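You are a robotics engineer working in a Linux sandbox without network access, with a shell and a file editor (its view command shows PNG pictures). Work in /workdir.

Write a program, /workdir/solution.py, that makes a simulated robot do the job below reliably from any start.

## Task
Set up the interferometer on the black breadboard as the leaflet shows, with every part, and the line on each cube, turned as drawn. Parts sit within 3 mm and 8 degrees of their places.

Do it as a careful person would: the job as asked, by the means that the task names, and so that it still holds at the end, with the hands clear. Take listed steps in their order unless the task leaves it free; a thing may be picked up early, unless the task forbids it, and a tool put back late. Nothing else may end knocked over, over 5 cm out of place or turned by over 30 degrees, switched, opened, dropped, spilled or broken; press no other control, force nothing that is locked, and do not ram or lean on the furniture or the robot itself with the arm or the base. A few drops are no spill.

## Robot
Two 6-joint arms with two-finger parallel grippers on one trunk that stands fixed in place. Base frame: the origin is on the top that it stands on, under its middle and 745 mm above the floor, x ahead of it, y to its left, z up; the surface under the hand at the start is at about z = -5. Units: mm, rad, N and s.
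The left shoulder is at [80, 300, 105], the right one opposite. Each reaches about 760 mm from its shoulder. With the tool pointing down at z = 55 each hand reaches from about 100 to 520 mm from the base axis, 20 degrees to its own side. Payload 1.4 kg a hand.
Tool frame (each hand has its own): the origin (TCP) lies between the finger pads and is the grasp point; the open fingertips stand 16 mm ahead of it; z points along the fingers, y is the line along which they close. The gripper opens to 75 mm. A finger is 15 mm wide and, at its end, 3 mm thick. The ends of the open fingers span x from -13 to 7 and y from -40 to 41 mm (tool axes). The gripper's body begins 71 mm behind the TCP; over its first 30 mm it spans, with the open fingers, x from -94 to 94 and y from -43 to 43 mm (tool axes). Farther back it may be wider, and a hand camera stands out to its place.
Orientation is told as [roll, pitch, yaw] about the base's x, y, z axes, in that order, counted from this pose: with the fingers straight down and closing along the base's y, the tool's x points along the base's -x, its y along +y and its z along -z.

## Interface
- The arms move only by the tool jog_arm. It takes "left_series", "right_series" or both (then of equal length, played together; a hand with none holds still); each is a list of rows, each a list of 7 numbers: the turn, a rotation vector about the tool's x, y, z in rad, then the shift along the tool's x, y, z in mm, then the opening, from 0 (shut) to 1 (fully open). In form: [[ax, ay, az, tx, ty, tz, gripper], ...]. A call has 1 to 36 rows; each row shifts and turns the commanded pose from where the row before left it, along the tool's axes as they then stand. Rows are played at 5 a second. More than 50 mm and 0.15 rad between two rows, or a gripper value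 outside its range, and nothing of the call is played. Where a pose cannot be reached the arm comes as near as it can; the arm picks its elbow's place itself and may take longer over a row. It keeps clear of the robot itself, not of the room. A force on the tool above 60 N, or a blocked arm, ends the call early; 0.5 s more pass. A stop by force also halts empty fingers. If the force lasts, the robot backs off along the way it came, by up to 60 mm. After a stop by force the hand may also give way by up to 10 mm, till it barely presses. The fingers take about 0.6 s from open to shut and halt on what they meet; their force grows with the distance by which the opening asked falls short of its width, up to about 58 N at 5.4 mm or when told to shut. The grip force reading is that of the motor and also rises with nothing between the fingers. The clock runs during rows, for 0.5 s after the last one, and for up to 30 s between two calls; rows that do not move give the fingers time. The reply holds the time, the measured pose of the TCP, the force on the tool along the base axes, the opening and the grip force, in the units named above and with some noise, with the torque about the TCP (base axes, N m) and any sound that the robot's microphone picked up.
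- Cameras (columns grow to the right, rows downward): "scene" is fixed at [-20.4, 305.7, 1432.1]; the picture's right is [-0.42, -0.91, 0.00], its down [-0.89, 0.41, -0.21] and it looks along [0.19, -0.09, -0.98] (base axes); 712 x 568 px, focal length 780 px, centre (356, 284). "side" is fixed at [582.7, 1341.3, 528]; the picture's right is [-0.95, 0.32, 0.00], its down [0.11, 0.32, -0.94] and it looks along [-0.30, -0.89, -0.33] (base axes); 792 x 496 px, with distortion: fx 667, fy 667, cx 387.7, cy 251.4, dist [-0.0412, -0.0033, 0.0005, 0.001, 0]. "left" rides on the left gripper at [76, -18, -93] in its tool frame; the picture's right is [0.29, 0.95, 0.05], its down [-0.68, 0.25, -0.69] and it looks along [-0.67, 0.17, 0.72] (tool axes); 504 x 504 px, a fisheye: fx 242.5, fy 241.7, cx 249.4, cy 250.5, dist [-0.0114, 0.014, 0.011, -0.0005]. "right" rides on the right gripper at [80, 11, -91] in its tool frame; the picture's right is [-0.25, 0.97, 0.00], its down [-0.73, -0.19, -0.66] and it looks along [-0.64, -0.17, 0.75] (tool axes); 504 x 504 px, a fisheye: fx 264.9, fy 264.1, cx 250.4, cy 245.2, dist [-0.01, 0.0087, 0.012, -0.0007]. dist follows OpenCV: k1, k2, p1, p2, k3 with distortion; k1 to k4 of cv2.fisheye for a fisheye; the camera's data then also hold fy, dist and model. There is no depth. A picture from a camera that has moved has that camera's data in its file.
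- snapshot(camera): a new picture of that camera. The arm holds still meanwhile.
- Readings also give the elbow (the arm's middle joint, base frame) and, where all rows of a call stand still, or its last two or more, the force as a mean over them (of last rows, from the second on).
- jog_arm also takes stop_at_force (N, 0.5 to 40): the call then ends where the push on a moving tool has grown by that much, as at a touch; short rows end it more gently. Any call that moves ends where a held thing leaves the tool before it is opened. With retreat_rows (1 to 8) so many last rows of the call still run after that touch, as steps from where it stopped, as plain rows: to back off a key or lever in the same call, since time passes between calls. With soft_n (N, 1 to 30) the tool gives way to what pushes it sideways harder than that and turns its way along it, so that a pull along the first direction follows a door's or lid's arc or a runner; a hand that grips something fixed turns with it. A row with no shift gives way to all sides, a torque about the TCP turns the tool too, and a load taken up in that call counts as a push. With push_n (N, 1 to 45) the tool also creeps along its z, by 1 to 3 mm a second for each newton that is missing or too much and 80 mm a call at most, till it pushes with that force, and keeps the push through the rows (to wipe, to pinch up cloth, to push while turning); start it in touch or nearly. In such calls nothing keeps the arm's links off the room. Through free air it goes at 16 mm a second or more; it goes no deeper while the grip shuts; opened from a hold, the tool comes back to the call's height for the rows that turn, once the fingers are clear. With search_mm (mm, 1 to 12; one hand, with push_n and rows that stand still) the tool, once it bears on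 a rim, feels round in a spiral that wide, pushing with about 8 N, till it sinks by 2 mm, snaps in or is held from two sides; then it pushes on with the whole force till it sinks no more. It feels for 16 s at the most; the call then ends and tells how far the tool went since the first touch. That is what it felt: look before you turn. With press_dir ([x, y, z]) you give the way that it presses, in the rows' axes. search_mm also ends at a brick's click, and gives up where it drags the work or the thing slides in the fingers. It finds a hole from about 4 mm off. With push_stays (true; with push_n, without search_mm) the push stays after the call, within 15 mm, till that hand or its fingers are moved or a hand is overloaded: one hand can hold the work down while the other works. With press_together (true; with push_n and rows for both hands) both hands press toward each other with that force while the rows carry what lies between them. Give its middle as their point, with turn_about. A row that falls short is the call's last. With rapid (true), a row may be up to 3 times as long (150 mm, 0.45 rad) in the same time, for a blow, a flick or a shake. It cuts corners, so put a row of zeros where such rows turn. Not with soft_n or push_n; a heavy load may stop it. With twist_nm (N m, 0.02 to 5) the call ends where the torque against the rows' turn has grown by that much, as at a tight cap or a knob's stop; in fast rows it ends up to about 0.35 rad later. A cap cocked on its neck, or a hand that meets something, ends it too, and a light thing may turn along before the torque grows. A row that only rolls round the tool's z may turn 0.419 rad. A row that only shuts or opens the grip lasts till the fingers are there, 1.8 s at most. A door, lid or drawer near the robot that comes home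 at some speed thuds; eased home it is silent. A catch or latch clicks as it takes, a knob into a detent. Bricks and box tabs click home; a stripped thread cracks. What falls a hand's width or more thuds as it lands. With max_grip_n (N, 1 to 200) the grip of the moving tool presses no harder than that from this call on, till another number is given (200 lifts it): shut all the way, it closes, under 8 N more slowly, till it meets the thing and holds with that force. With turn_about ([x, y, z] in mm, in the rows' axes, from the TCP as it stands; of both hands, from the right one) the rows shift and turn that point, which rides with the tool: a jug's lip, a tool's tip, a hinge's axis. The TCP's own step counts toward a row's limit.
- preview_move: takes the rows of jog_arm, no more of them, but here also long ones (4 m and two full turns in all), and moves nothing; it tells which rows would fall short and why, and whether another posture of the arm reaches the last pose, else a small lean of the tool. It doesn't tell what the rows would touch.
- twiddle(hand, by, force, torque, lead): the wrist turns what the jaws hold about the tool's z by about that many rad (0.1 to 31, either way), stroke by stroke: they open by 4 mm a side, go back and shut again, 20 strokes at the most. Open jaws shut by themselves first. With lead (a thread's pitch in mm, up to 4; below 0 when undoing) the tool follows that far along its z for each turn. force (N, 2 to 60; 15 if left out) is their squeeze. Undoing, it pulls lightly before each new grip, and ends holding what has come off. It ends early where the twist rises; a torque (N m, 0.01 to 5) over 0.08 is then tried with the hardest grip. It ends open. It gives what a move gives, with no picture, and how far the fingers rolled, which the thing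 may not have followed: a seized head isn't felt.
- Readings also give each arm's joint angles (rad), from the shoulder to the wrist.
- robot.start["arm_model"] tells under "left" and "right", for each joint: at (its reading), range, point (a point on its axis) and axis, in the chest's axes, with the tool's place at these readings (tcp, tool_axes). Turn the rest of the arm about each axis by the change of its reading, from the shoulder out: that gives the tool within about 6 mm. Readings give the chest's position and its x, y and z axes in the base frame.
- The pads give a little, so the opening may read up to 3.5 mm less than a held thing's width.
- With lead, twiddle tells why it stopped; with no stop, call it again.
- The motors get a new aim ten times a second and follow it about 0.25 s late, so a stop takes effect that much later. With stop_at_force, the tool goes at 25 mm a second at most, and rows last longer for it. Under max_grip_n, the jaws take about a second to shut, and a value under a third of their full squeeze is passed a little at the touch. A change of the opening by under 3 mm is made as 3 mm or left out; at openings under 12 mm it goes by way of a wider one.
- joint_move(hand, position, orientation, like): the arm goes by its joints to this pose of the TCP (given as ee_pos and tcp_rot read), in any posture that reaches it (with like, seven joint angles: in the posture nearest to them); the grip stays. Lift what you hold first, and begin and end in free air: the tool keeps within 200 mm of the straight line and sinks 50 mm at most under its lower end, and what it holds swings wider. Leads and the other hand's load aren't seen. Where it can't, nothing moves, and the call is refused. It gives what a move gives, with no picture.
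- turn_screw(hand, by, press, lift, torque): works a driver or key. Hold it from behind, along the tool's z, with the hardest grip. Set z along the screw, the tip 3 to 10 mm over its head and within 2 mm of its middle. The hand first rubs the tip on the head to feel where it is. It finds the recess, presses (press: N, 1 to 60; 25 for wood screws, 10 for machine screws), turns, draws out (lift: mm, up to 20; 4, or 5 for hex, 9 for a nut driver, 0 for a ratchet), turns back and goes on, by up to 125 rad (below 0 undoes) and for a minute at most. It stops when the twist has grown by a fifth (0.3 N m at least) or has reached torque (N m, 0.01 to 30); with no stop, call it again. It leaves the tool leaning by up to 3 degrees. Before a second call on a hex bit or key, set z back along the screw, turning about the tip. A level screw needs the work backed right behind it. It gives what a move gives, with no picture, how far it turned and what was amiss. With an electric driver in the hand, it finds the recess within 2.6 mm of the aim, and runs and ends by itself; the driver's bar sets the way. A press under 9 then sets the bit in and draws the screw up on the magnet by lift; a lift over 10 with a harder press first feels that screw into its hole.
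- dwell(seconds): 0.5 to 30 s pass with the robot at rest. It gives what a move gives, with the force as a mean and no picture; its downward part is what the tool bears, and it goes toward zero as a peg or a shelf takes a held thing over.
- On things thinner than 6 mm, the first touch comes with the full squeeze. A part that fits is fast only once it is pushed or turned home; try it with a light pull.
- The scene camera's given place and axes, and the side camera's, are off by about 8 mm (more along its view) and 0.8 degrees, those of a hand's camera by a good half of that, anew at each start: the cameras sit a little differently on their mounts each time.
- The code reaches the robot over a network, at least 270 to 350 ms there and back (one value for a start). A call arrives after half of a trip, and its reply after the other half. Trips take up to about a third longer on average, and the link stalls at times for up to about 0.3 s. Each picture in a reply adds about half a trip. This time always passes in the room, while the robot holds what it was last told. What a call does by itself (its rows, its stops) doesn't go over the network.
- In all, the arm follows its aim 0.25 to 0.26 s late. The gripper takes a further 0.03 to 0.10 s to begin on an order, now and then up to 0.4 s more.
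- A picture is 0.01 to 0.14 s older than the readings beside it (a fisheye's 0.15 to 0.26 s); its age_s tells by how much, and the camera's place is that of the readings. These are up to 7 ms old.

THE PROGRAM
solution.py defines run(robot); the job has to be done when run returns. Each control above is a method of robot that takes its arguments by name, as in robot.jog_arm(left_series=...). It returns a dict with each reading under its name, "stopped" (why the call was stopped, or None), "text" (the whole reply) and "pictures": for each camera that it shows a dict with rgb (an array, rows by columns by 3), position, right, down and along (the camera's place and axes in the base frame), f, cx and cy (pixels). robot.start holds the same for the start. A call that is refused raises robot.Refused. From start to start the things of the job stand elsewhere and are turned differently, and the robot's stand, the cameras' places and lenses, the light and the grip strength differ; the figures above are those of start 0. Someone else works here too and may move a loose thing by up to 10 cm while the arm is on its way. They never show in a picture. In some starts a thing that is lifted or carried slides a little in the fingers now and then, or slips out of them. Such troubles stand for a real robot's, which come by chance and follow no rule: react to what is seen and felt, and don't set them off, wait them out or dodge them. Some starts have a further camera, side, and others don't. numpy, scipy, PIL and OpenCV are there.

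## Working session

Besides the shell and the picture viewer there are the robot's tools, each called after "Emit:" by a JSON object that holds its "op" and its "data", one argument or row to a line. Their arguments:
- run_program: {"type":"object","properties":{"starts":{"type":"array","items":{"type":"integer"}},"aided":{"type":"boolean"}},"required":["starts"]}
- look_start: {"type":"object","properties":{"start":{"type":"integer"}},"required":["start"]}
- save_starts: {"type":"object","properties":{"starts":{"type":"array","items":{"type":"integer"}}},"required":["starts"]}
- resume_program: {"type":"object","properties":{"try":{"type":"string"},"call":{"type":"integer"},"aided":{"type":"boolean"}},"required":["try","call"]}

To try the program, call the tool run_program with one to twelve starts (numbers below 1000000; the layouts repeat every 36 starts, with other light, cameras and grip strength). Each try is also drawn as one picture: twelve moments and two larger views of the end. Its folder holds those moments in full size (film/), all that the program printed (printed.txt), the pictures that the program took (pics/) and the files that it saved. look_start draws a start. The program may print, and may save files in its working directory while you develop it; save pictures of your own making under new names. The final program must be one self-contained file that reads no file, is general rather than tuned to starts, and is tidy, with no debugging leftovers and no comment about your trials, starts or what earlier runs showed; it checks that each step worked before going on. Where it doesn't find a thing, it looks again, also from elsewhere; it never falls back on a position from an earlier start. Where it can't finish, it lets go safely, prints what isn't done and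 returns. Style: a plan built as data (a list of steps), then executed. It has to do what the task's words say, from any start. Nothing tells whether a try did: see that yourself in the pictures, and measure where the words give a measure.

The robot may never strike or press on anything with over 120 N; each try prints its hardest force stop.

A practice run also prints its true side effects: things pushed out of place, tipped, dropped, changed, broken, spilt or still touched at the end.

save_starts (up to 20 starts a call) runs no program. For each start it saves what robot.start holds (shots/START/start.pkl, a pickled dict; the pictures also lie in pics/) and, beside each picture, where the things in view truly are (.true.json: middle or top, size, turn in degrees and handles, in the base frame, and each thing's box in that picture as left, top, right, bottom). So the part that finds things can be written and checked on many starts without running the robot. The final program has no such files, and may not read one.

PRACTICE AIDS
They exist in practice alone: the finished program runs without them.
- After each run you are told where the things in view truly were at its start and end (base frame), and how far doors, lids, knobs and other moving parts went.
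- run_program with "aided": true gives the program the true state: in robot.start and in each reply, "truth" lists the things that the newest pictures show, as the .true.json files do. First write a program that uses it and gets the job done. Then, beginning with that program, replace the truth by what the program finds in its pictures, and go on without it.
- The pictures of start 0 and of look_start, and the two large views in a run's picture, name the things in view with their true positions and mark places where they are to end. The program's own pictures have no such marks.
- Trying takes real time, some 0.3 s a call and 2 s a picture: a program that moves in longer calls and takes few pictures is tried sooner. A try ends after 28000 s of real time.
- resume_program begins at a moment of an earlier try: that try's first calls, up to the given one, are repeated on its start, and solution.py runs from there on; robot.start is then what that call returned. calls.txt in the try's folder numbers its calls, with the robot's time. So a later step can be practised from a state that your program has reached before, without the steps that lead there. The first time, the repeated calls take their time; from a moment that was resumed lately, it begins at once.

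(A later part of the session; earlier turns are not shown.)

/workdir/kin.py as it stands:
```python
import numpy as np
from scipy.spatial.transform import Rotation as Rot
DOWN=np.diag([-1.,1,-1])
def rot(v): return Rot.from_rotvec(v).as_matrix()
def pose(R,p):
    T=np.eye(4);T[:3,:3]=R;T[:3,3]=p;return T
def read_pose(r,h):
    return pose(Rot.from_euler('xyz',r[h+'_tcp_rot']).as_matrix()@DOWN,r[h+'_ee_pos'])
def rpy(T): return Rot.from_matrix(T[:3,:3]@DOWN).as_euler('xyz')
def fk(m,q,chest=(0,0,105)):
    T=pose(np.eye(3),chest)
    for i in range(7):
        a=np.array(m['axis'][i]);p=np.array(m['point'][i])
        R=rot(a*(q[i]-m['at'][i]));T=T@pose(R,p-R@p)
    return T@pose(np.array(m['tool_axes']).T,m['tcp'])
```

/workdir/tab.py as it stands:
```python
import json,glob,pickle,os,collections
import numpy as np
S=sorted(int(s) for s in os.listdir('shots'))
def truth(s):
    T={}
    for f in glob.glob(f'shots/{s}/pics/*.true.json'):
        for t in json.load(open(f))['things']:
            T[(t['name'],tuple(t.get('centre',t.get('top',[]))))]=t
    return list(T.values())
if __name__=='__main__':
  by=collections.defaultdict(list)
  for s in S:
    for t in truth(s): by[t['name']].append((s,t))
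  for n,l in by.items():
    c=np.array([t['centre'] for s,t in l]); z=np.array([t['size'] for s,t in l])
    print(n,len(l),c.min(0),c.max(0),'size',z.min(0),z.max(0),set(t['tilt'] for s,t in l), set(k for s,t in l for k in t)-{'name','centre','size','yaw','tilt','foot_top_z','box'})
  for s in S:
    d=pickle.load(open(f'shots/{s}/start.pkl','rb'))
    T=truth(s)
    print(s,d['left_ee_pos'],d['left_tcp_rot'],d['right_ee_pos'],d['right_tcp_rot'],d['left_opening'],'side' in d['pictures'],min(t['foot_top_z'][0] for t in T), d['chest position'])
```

View /workdir/v/a.png

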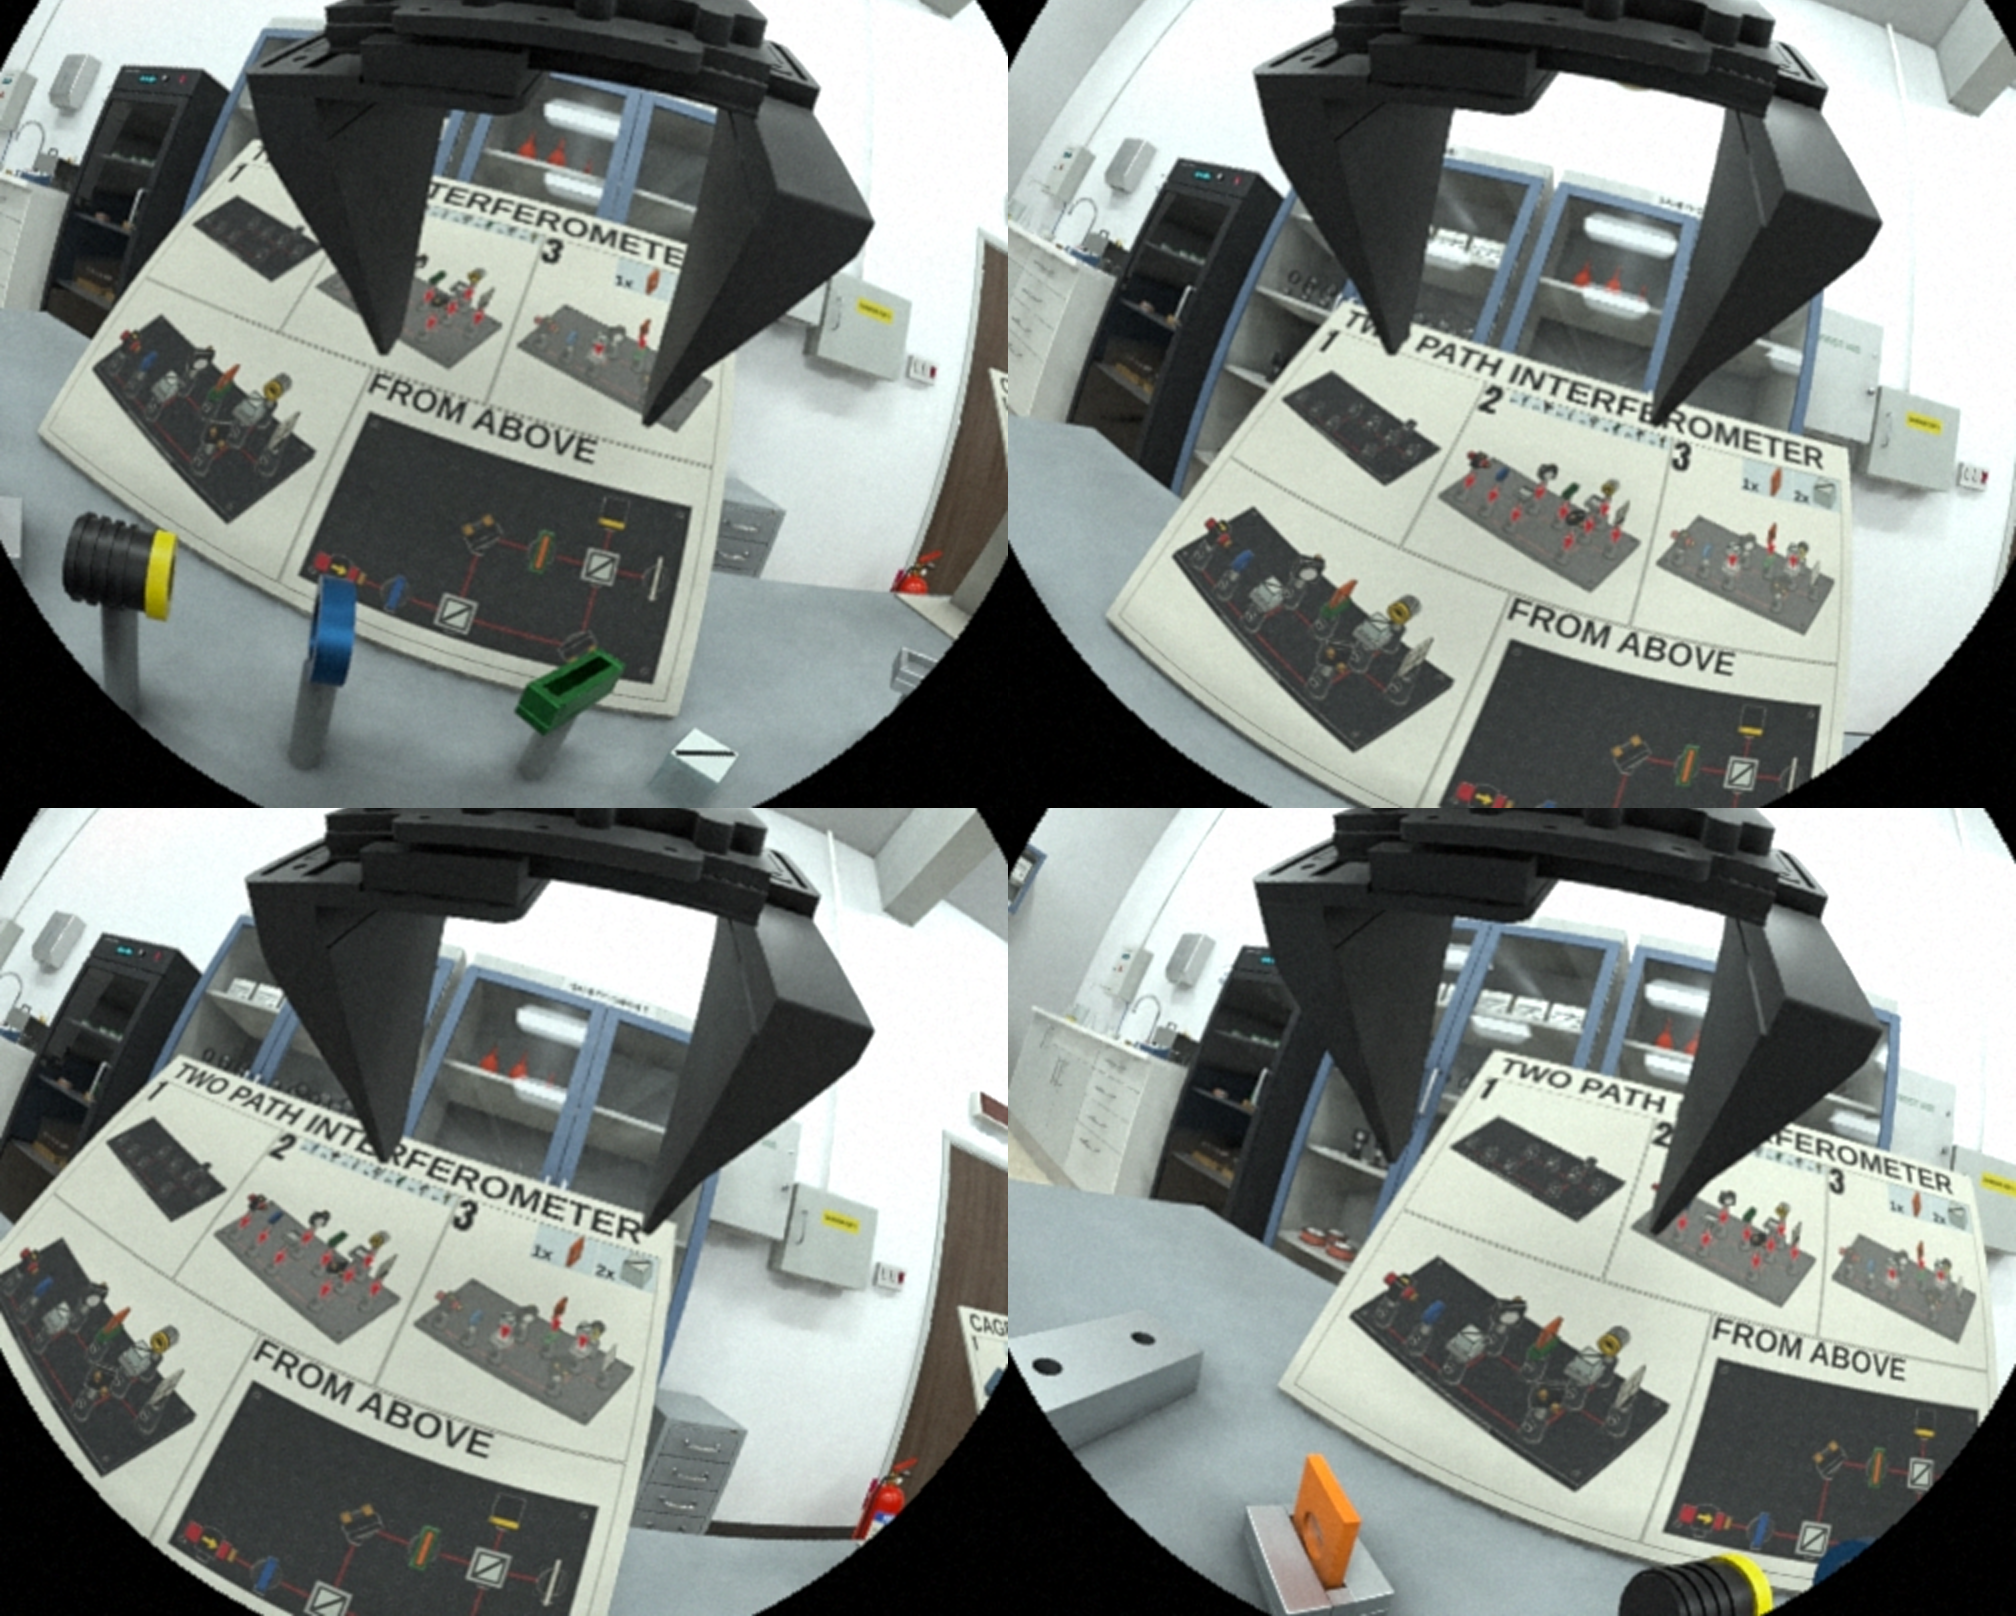

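```bash
cd /workdir; cat > cam.py <<'E'
import numpy as np, cv2, json, pickle
def load(path):
    p=json.load(open(path[:-4]+'.json')); p['rgb']=cv2.imread(path)[...,::-1].copy(); return p
def camR(p): return np.array([p['right'],p['down'],p['along']]).T
def proj(p,X):
    c=(np.asarray(X,float)-np.array(p['position']))@camR(p)
    fy=p.get('fy',p['f'])
    if p.get('model')=='fisheye':
        r=np.hypot(c[...,0],c[...,1])+1e-9;t=np.arctan2(r,c[...,2]);k=p['dist'];t2=t*t
        d=t*(1+t2*(k[0]+t2*(k[1]+t2*(k[2]+t2*k[3]))))/r
        x,y=c[...,0]*d,c[...,1]*d
    else:
        x,y=c[...,0]/c[...,2],c[...,1]/c[...,2]
        if 'dist' in p:
            k=p['dist'];r2=x*x+y*y;g=1+r2*(k[0]+r2*(k[1]+r2*k[4]))
            x,y=x*g+2*k[2]*x*y+k[3]*(r2+2*x*x),y*g+k[2]*(r2+2*y*y)+2*k[3]*x*y
    return np.stack([p['f']*x+p['cx'],fy*y+p['cy']],-1)
def lookat(p,X,w=110,n=440,up=(0,0,1)):
    X=np.array(X,float);z=X-np.array(p['position']);z/=np.linalg.norm(z);x=np.cross(z,up);x/=np.linalg.norm(x);y=np.cross(z,x)
    g=(np.arange(n)-n/2+.5)*w/n
    P=X+g[None,:,None]*x+g[:,None,None]*y
    return cv2.remap(p['rgb'],proj(p,P).astype(np.float32),None,cv2.INTER_CUBIC)
def ortho(p,z,x0=-100,x1=750,y0=-750,y1=950,mm=1.):
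    xs=np.arange(x1,x0,-mm);ys=np.arange(y1,y0,-mm)
    P=np.stack(np.broadcast_arrays(xs[:,None],ys[None,:],z),-1)
    return cv2.remap(p['rgb'],proj(p,P).astype(np.float32),None,cv2.INTER_CUBIC)
def sheet(ims,cols,name='v/a.png'):
    h=max(i.shape[0] for i in ims);w=max(i.shape[1] for i in ims)
    rows=-(-len(ims)//cols);o=np.zeros((rows*h,cols*w,3),np.uint8)
    for k,i in enumerate(ims): o[k//cols*h:k//cols*h+i.shape[0],k%cols*w:k%cols*w+i.shape[1]]=i
    cv2.imwrite(name,o[...,::-1])
def label(im,t):
    im=np.ascontiguousarray(im);cv2.putText(im,str(t),(3,14),0,.45,(255,255,0),1,cv2.LINE_AA);return im
E
cat > lf.py <<'E'
from cam import *
from tab import *
ref=cv2.imread('shots/4/pics/000_scene.png')[...,::-1]
src=np.float32([[452,565],[788,848],[668,1005],[355,735]])/4+[320,0]
W,H=320,188
M=cv2.getPerspectiveTransform(np.float32(src),np.float32([[0,0],[W,0],[W,H],[0,H]]))
sift=cv2.SIFT_create()
up=lambda i:cv2.resize(cv2.cvtColor(i,cv2.COLOR_RGB2GRAY),None,fx=2,fy=2,interpolation=cv2.INTER_CUBIC)
m=np.zeros((1136,1424),np.uint8);cv2.fillPoly(m,[np.int32([[360,0],[440,0],[600,125],[490,262],[322,118]])*2],255)
k0,d0=sift.detectAndCompute(up(ref),m)
out=[]
for s in S:
    im=cv2.imread(f'shots/{s}/pics/000_scene.png')[...,::-1]
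    k,d=sift.detectAndCompute(up(im),None)
    g=[a for a,b in cv2.BFMatcher().knnMatch(d0,d,k=2) if a.distance<.8*b.distance]
    Hh,inl=cv2.findHomography(np.float32([k[a.trainIdx].pt for a in g])/2,np.float32([k0[a.queryIdx].pt for a in g])/2,cv2.RANSAC,2)
    out.append(label((255*(cv2.warpPerspective(im,M@Hh,(W,H),flags=cv2.INTER_CUBIC)/255.)**.7).astype(np.uint8),f'{s} {inl.sum()}'))
sheet(out[:36],6)
E
python3 lf.py
```

```text
(no output)
```

View /workdir/v/a.png

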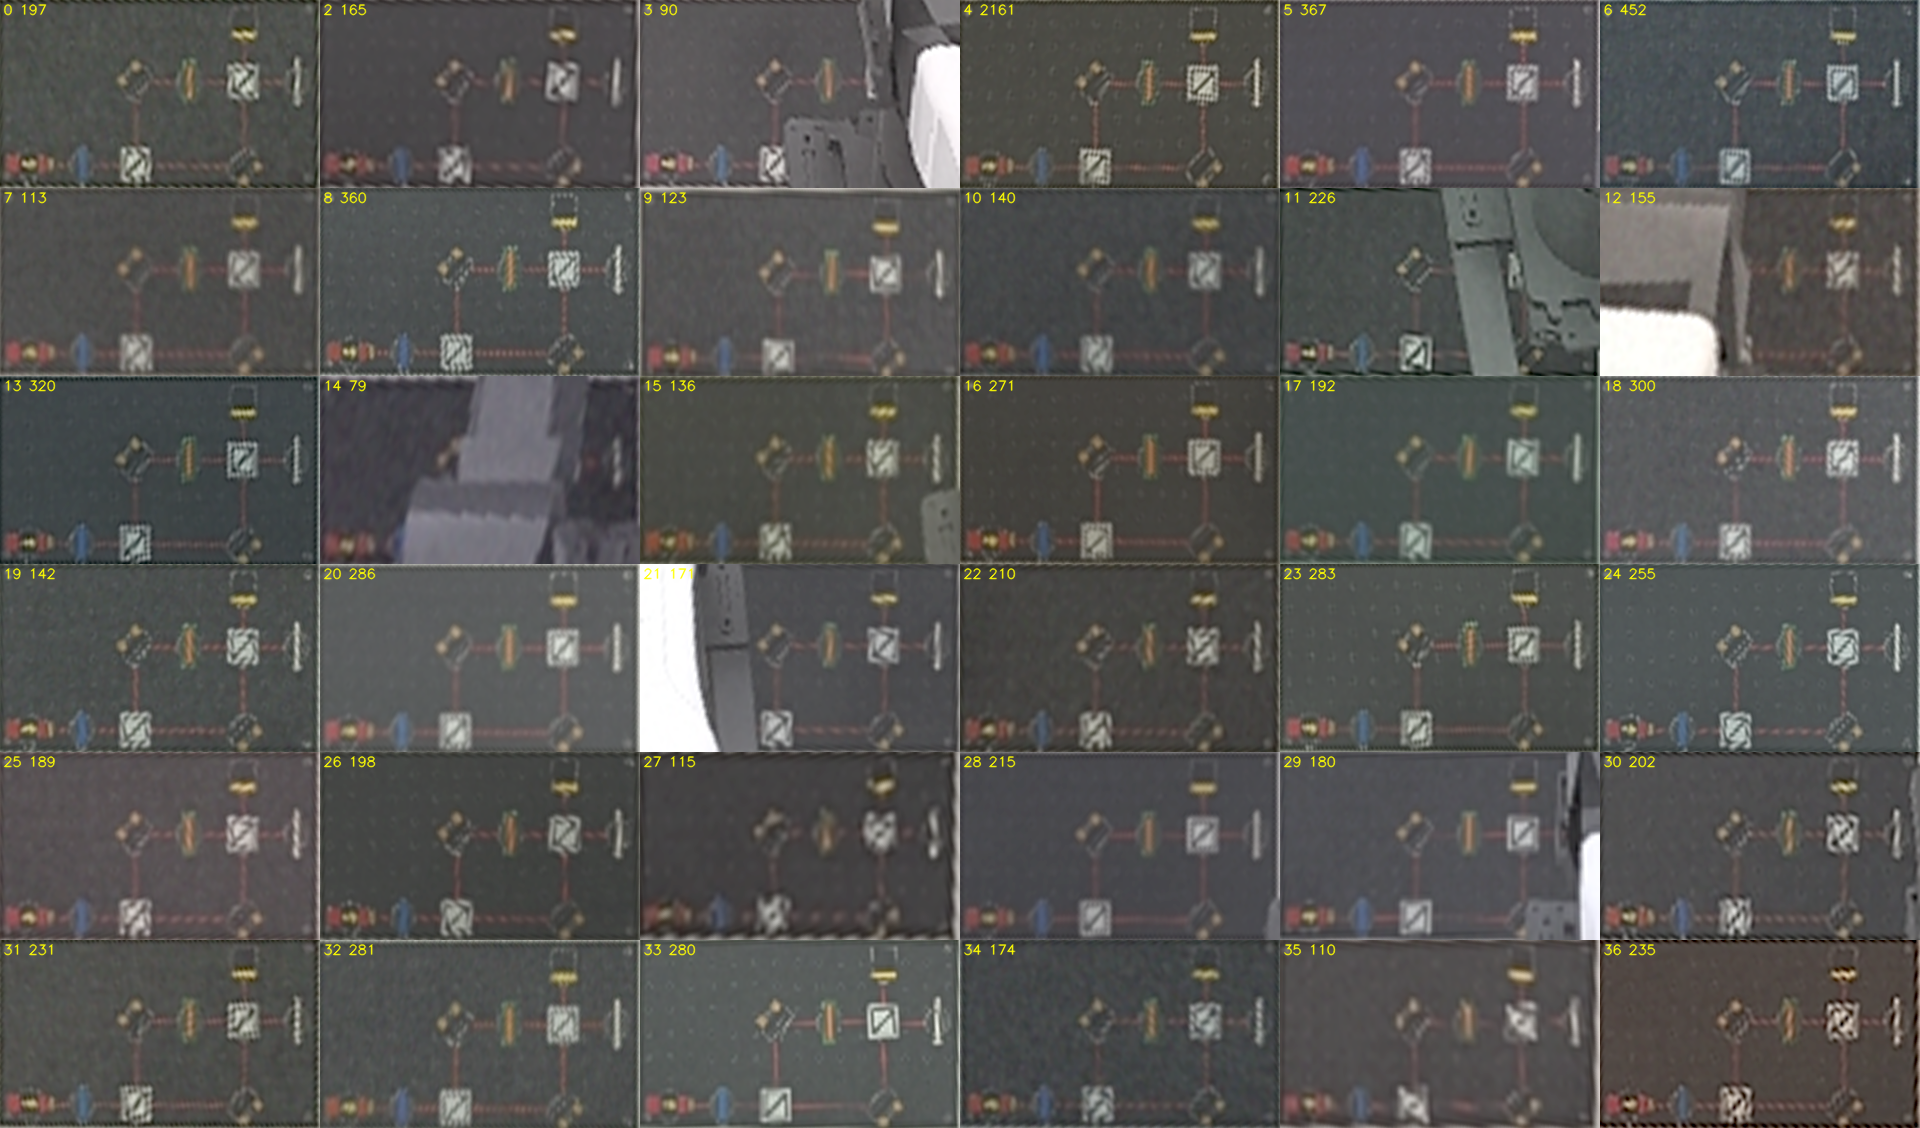

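```bash
cd /workdir
cat >> kin.py <<'E'
def Rx(a): return rot([a,0,0])
def Ry(a): return rot([0,a,0])
def Rz(a): return rot([0,0,a])
def ik(T,h):
    s=1 if h=='left' else -1
    R=T[:3,:3];W=T[:3,3]-R@[44,0,166.2]-[60,300*s,105]
    az=np.arctan2(W[1],W[0]);R1=Rz(-az)@R;a=R1[:,2]
    yaw=np.arcsin(a[1]);phi=np.arctan2(-a[2],a[0])
    r=np.hypot(W[0],W[1])-20-74*np.cos(phi);z=W[2]+74*np.sin(phi)
    L1,L2=264,np.hypot(245,60);d=np.hypot(r,z)
    if d>L1+L2-1: return None
    q2=np.arctan2(r,z)-np.arccos((L1*L1+d*d-L2*L2)/(2*L1*d))
    q4=np.pi-np.arccos((L1*L1+L2*L2-d*d)/(2*L1*L2))+np.arctan2(60,245)
    q5=phi-q2-q4+np.pi/2
    y=(Ry(phi)@Rz(yaw)).T@R1[:,1];roll=np.arctan2(y[2],y[1])
    q=np.array([-s*az,q2,0,q4,q5,np.pi/2+s*yaw,-s*roll])
    lo=[-2.58,-1.53,0,.04,-1.53,.04,-2.05];hi=[3.0,2.05,0,3.05,1.53,3.1,2.05]
    return q if np.all(q>=lo) and np.all(q<=hi) else None
E
python3 -c "
from kin import *
import pickle
np.set_printoptions(precision=3,suppress=True)
for n,k,r in pickle.load(open('runs/004_start0/log.pkl','rb')):
    if n=='joint_move': print(ik(read_pose(r,'left'),'left')-r['left_joint angles'])
d=pickle.load(open(f'shots/25/start.pkl','rb'));print(ik(read_pose(d,'right'),'right'),d['right_joint angles'])
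"
cat > recorder.py <<'E'
import pickle
class Rec:
    def __init__(s,robot):
        s.r=robot;s.start=robot.start;s.Refused=robot.Refused;s.log=[('start',{},robot.start)]
    def __getattr__(s,n):
        def f(**k):
            r=getattr(s.r,n)(**k);s.log.append((n,k,r));return r
        return f
    def save(s): pickle.dump(s.log,open('log.pkl','wb'))
E
cat > e2.py <<'E'
def run(robot):
    robot=Rec(robot);rng=np.random.default_rng(1)
    def go(h,T):
        try: return robot.joint_move(hand=h,position=T[:3,3].tolist(),orientation=rpy(T).tolist(),like=ik(T,h).tolist())
        except robot.Refused as e: print('refused',e)
    park=lambda s:pose(Rz(s*1.2)@Ry(-.7)@DOWN,[60+300*np.cos(1.2),s*(300+300*np.sin(1.2)),250])
    go('right',park(-1))
    for h,s in (('left',1),('right',-1)):
        n=0
        while n<45:
            tgt=np.array([rng.uniform(230,430),rng.uniform(-170,170),0])
            az=np.arctan2(tgt[1]-300*s,tgt[0]-60)
            R=Rz(az)@Ry(-rng.uniform(0,.5))@Rx(rng.uniform(-.25,.25))@Rz(rng.uniform(-1.7,1.7))@DOWN
            z=rng.uniform(140,190);al=R@[-.5,0,.86];c=R@[78,0,-92]
            if al[2]>-.55: continue
            p=tgt+al*(z+c[2])/al[2]-c
            T=pose(R,p)
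            if ik(T,h) is None or not 150<p[0]<430 or np.hypot(p[0]-60,p[1]-300*s)<180: continue
            if go(h,T): robot.snapshot(camera=h);n+=1
        go(h,park(s))
    robot.snapshot(camera='scene')
    robot.save()
E
cat kin.py recorder.py e2.py > solution.py
```

```text
[-0.     0.001  0.    -0.002  0.001 -0.     0.001]
[-0.001 -0.001  0.     0.002 -0.001 -0.003 -0.002]
[ 0.001  0.001  0.     0.001 -0.     0.002 -0.   ]
[ 0.001 -0.     0.     0.001 -0.001  0.001  0.001]
[-0.     0.001  0.    -0.001  0.002  0.001 -0.001]
[-1.083  0.381  0.     1.399  1.352  1.576 -1.079] [-1.084, 0.382, 0.0, 1.398, 1.353, 1.576, -1.08]
```

Emit:
{"op": "run_program", "data": {
  "starts": [24,20],
  "aided": true
}}

```text
start 24: the program ran to its end; ended at 188 s after 184 calls; force stops 0; side effects: none; picture: runs/005_start24/film.png
truly, at the start (base frame, mm): diode laser middle [454.0, 64.0, 40.0], turned 25.0 degrees; expander lens middle [472.0, 310.0, 41.0], turned 45.0 degrees; cube platform middle [238.0, -351.0, 28.0], turned 160.0 degrees; cube platform middle [327.0, 325.0, 28.0], turned 125.0 degrees; steering mirror middle [469.0, -41.0, 41.0], turned 111.0 degrees; steering mirror middle [170.0, 76.0, 41.0], turned -168.0 degrees; phase plate holder middle [435.0, -172.0, 27.0], turned -153.0 degrees; fringe screen middle [360.0, 240.0, 49.0], turned -96.0 degrees; beam trap middle [149.0, -171.0, 39.0], turned -58.0 degrees; beam splitter cube middle [518.0, -270.0, 8.0], turned 24.0 degrees; beam splitter cube middle [516.0, -90.0, 8.0], turned 40.0 degrees; phase plate middle [388.0, -354.0, 24.0], turned 99.0 degrees; post stand middle [360.0, 240.0, 9.0], turned -106.0 degrees; phase plate stand middle [388.0, -354.0, 3.0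], turned -81.0 degrees; post stand middle [332.0, -247.0, 9.0], turned -88.0 degrees; objective cell middle [412.0, -461.0, 3.0], turned -63.0 degrees
truly, at the end (base frame, mm): diode laser middle [454.0, 64.0, 40.0], turned 25.0 degrees; expander lens middle [472.0, 310.0, 41.0], turned 45.0 degrees; cube platform middle [238.0, -351.0, 28.0], turned 160.0 degrees; cube platform middle [327.0, 325.0, 28.0], turned 125.0 degrees; steering mirror middle [469.0, -41.0, 41.0], turned 111.0 degrees; steering mirror middle [170.0, 76.0, 41.0], turned -168.0 degrees; phase plate holder middle [435.0, -172.0, 27.0], turned -153.0 degrees; fringe screen middle [360.0, 240.0, 49.0], turned -96.0 degrees; beam trap middle [149.0, -171.0, 39.0], turned -58.0 degrees; beam splitter cube middle [518.0, -270.0, 8.0], turned 24.0 degrees; beam splitter cube middle [516.0, -90.0, 8.0], turned 40.0 degrees; phase plate middle [388.0, -354.0, 24.0], turned 99.0 degrees; cage rod middle [298.0, -632.0, 61.0], turned -85.0 degrees; lamp puck middle [232.0, -532.0, 8.0], turned -36.0 degrees; cage rod middle [342.0, -628.0, 61.0], turned -85.0 degrees; cage rod middle [385.0, -624.0, 61.0], turned -85.0 degrees

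start 20: the program ran to its end; ended at 196 s after 184 calls; force stops 0; side effects: none; picture: runs/005_start20/film.png
truly, at the start (base frame, mm): diode laser middle [434.0, 137.0, 41.0], turned -119.0 degrees; expander lens middle [219.0, 366.0, 43.0], turned -158.0 degrees; cube platform middle [216.0, -165.0, 31.0], turned 41.0 degrees; cube platform middle [451.0, -18.0, 31.0], turned 179.0 degrees; steering mirror middle [357.0, -459.0, 43.0], turned 63.0 degrees; steering mirror middle [342.0, -195.0, 43.0], turned -18.0 degrees; phase plate holder middle [204.0, 119.0, 29.0], turned 19.0 degrees; fringe screen middle [330.0, 270.0, 50.0], turned -24.0 degrees; beam trap middle [166.0, -37.0, 41.0], turned 34.0 degrees; beam splitter cube middle [157.0, -164.0, 12.0], turned -3.0 degrees; beam splitter cube middle [346.0, -314.0, 12.0], turned -155.0 degrees; phase plate middle [425.0, -366.0, 27.0], turned 76.0 degrees; post stand middle [330.0, 270.0, 13.0], turned -77.0 degrees; post stand middle [341.0, -256.0, 13.0], turned -89.0 degrees; phase plate stand middle [425.0, -366.0, 7.0], turned -104.0 degrees; objective cell middle [476.0, -469.0, 8.0], turned -114.0 degrees
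truly, at the end (base frame, mm): diode laser middle [434.0, 137.0, 41.0], turned -119.0 degrees; expander lens middle [219.0, 366.0, 43.0], turned -158.0 degrees; cube platform middle [216.0, -165.0, 31.0], turned 41.0 degrees; cube platform middle [451.0, -18.0, 31.0], turned 179.0 degrees; steering mirror middle [357.0, -459.0, 43.0], turned 63.0 degrees; steering mirror middle [342.0, -195.0, 43.0], turned -18.0 degrees; phase plate holder middle [204.0, 119.0, 29.0], turned 19.0 degrees; fringe screen middle [330.0, 270.0, 50.0], turned -24.0 degrees; beam trap middle [166.0, -37.0, 41.0], turned 34.0 degrees; beam splitter cube middle [157.0, -164.0, 12.0], turned -3.0 degrees; beam splitter cube middle [346.0, -314.0, 12.0], turned -155.0 degrees; phase plate middle [425.0, -366.0, 27.0], turned 76.0 degrees; cage rod middle [259.0, -614.0, 70.0], turned -106.0 degrees; cage rod middle [304.0, -627.0, 70.0], turned -106.0 degrees; lamp puck middle [250.0, -525.0, 15.0], turned -121.0 degrees; cage rod middle [349.0, -640.0, 70.0], turned -106.0 degrees
```

```bash
cd /workdir
cat runs/005_start24/printed.txt; cat >> cam.py <<'E'
def views(run):
    out=[];last=None
    for n,k,r in pickle.load(open(f'runs/{run}/log.pkl','rb')):
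        if 'left_ee_pos' in r: last=r
        if n=='snapshot':
            p=dict(r['pictures'][k['camera']]);p['name']=k['camera'];p['read']=last;p['truth']=r.get('truth');out.append(p)
    return out
E
python3 -c "
from cam import *
V=views('005_start24')
sheet([label(V[i]['rgb'],i) for i in (0,1,2,3,4,5,45,46,47,48,49,50)],4)
"
```

```text
(no output)
```

View /workdir/v/a.png

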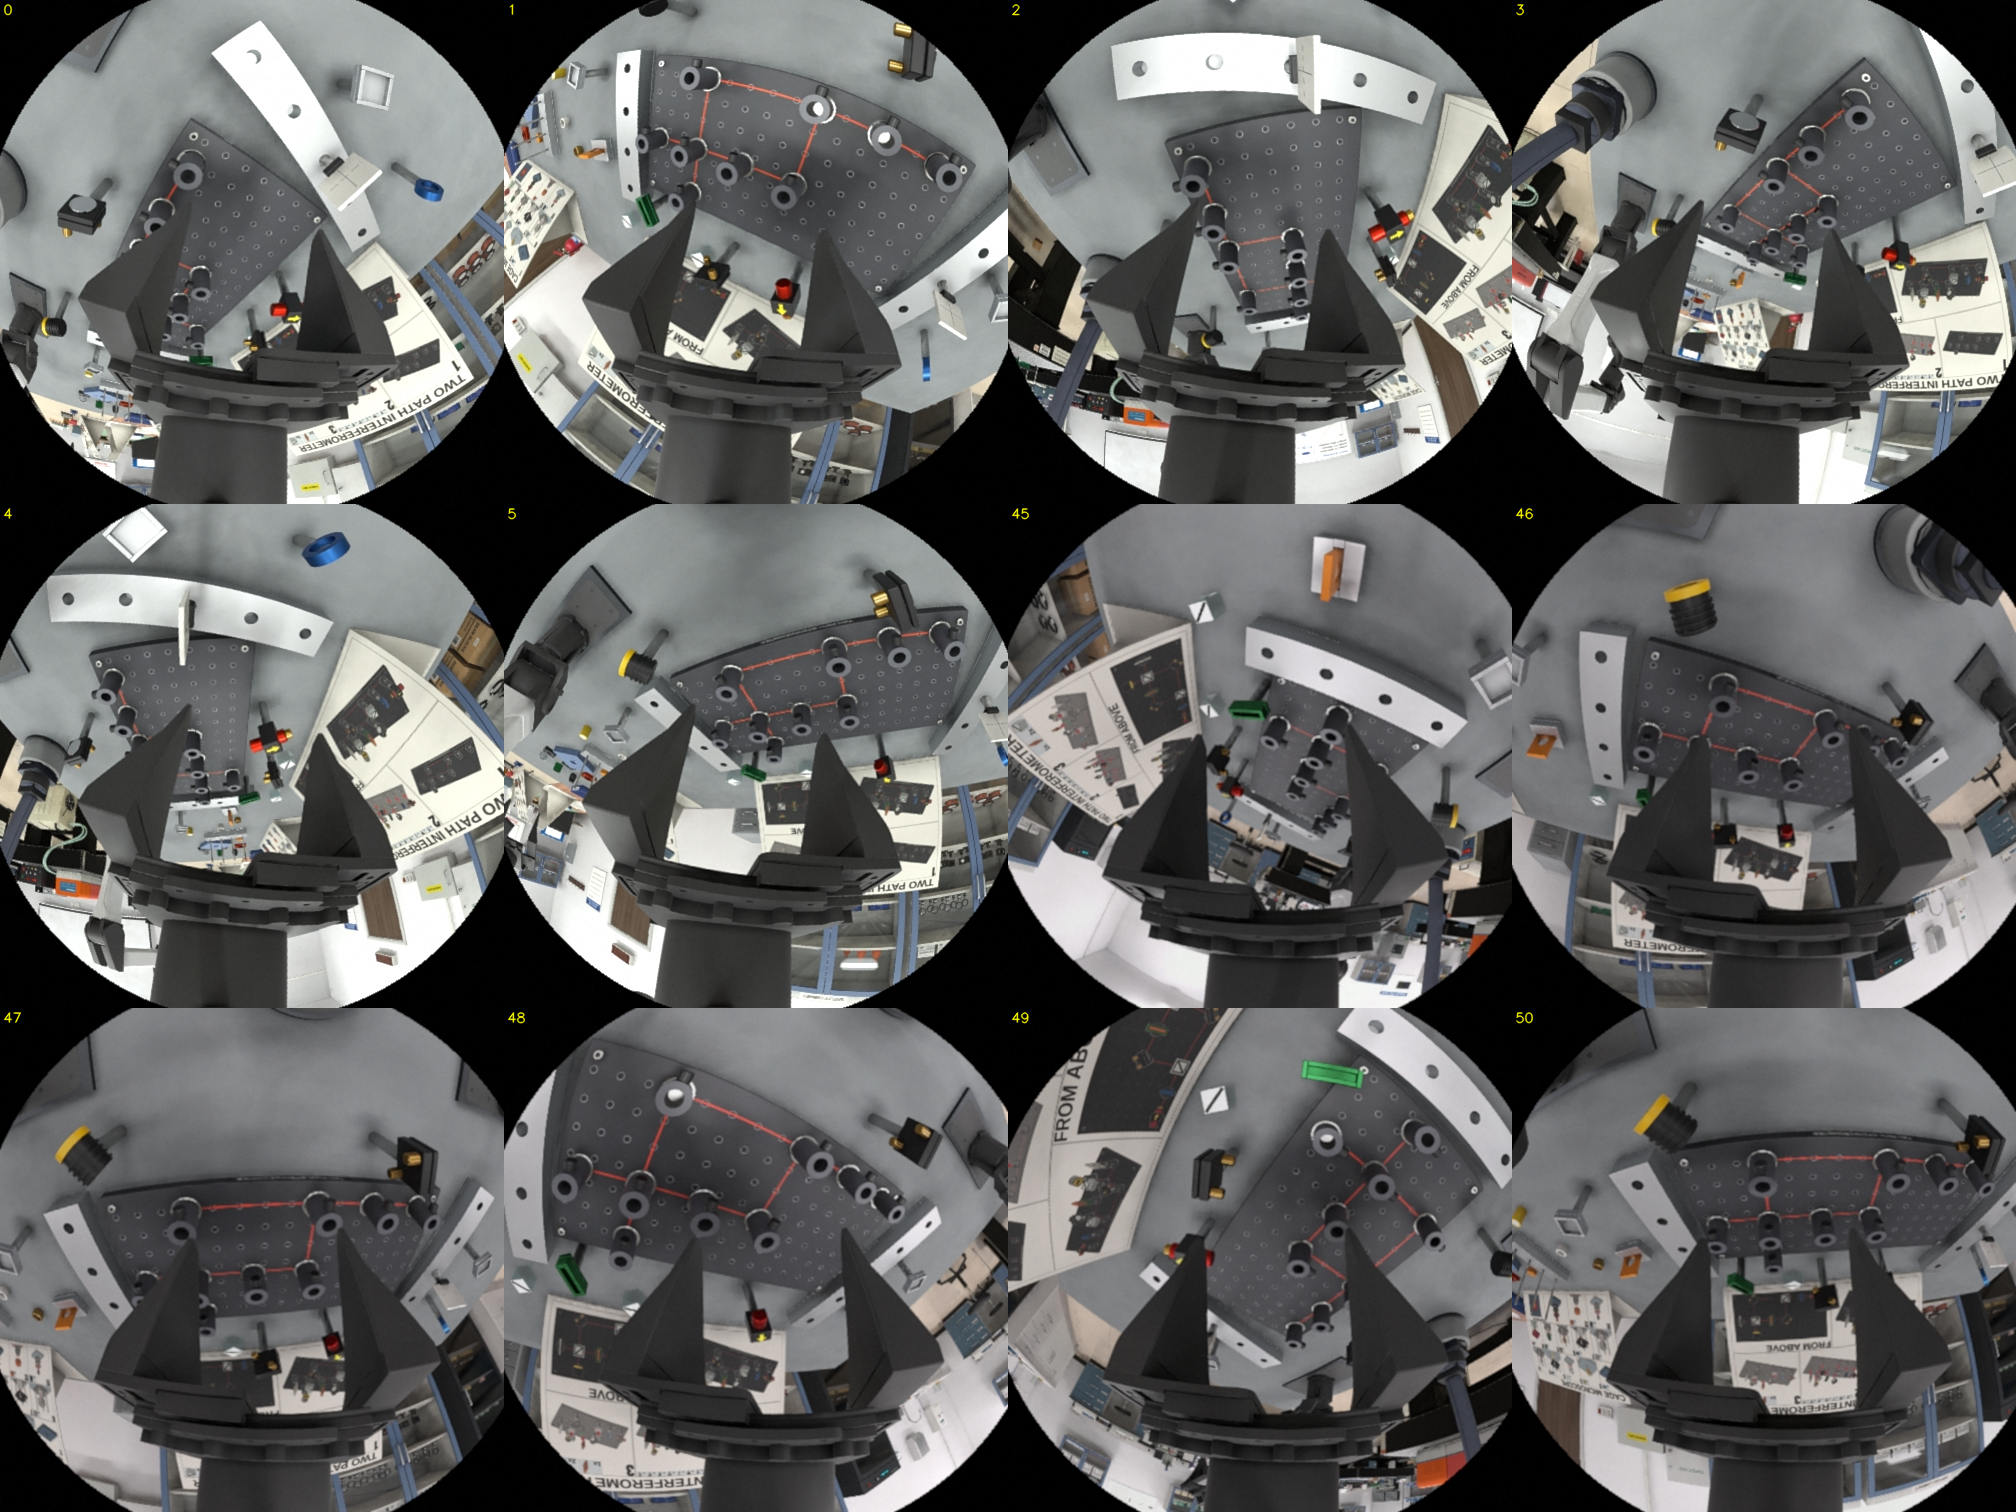

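```bash
cd /workdir; python3 -c "
from cam import *
V=views('005_start24')
sheet([label(ortho(V[i],7,150,480,-270,250,.55),i) for i in (1,48,49,90)],2)
"
```

```text
(no output)
```

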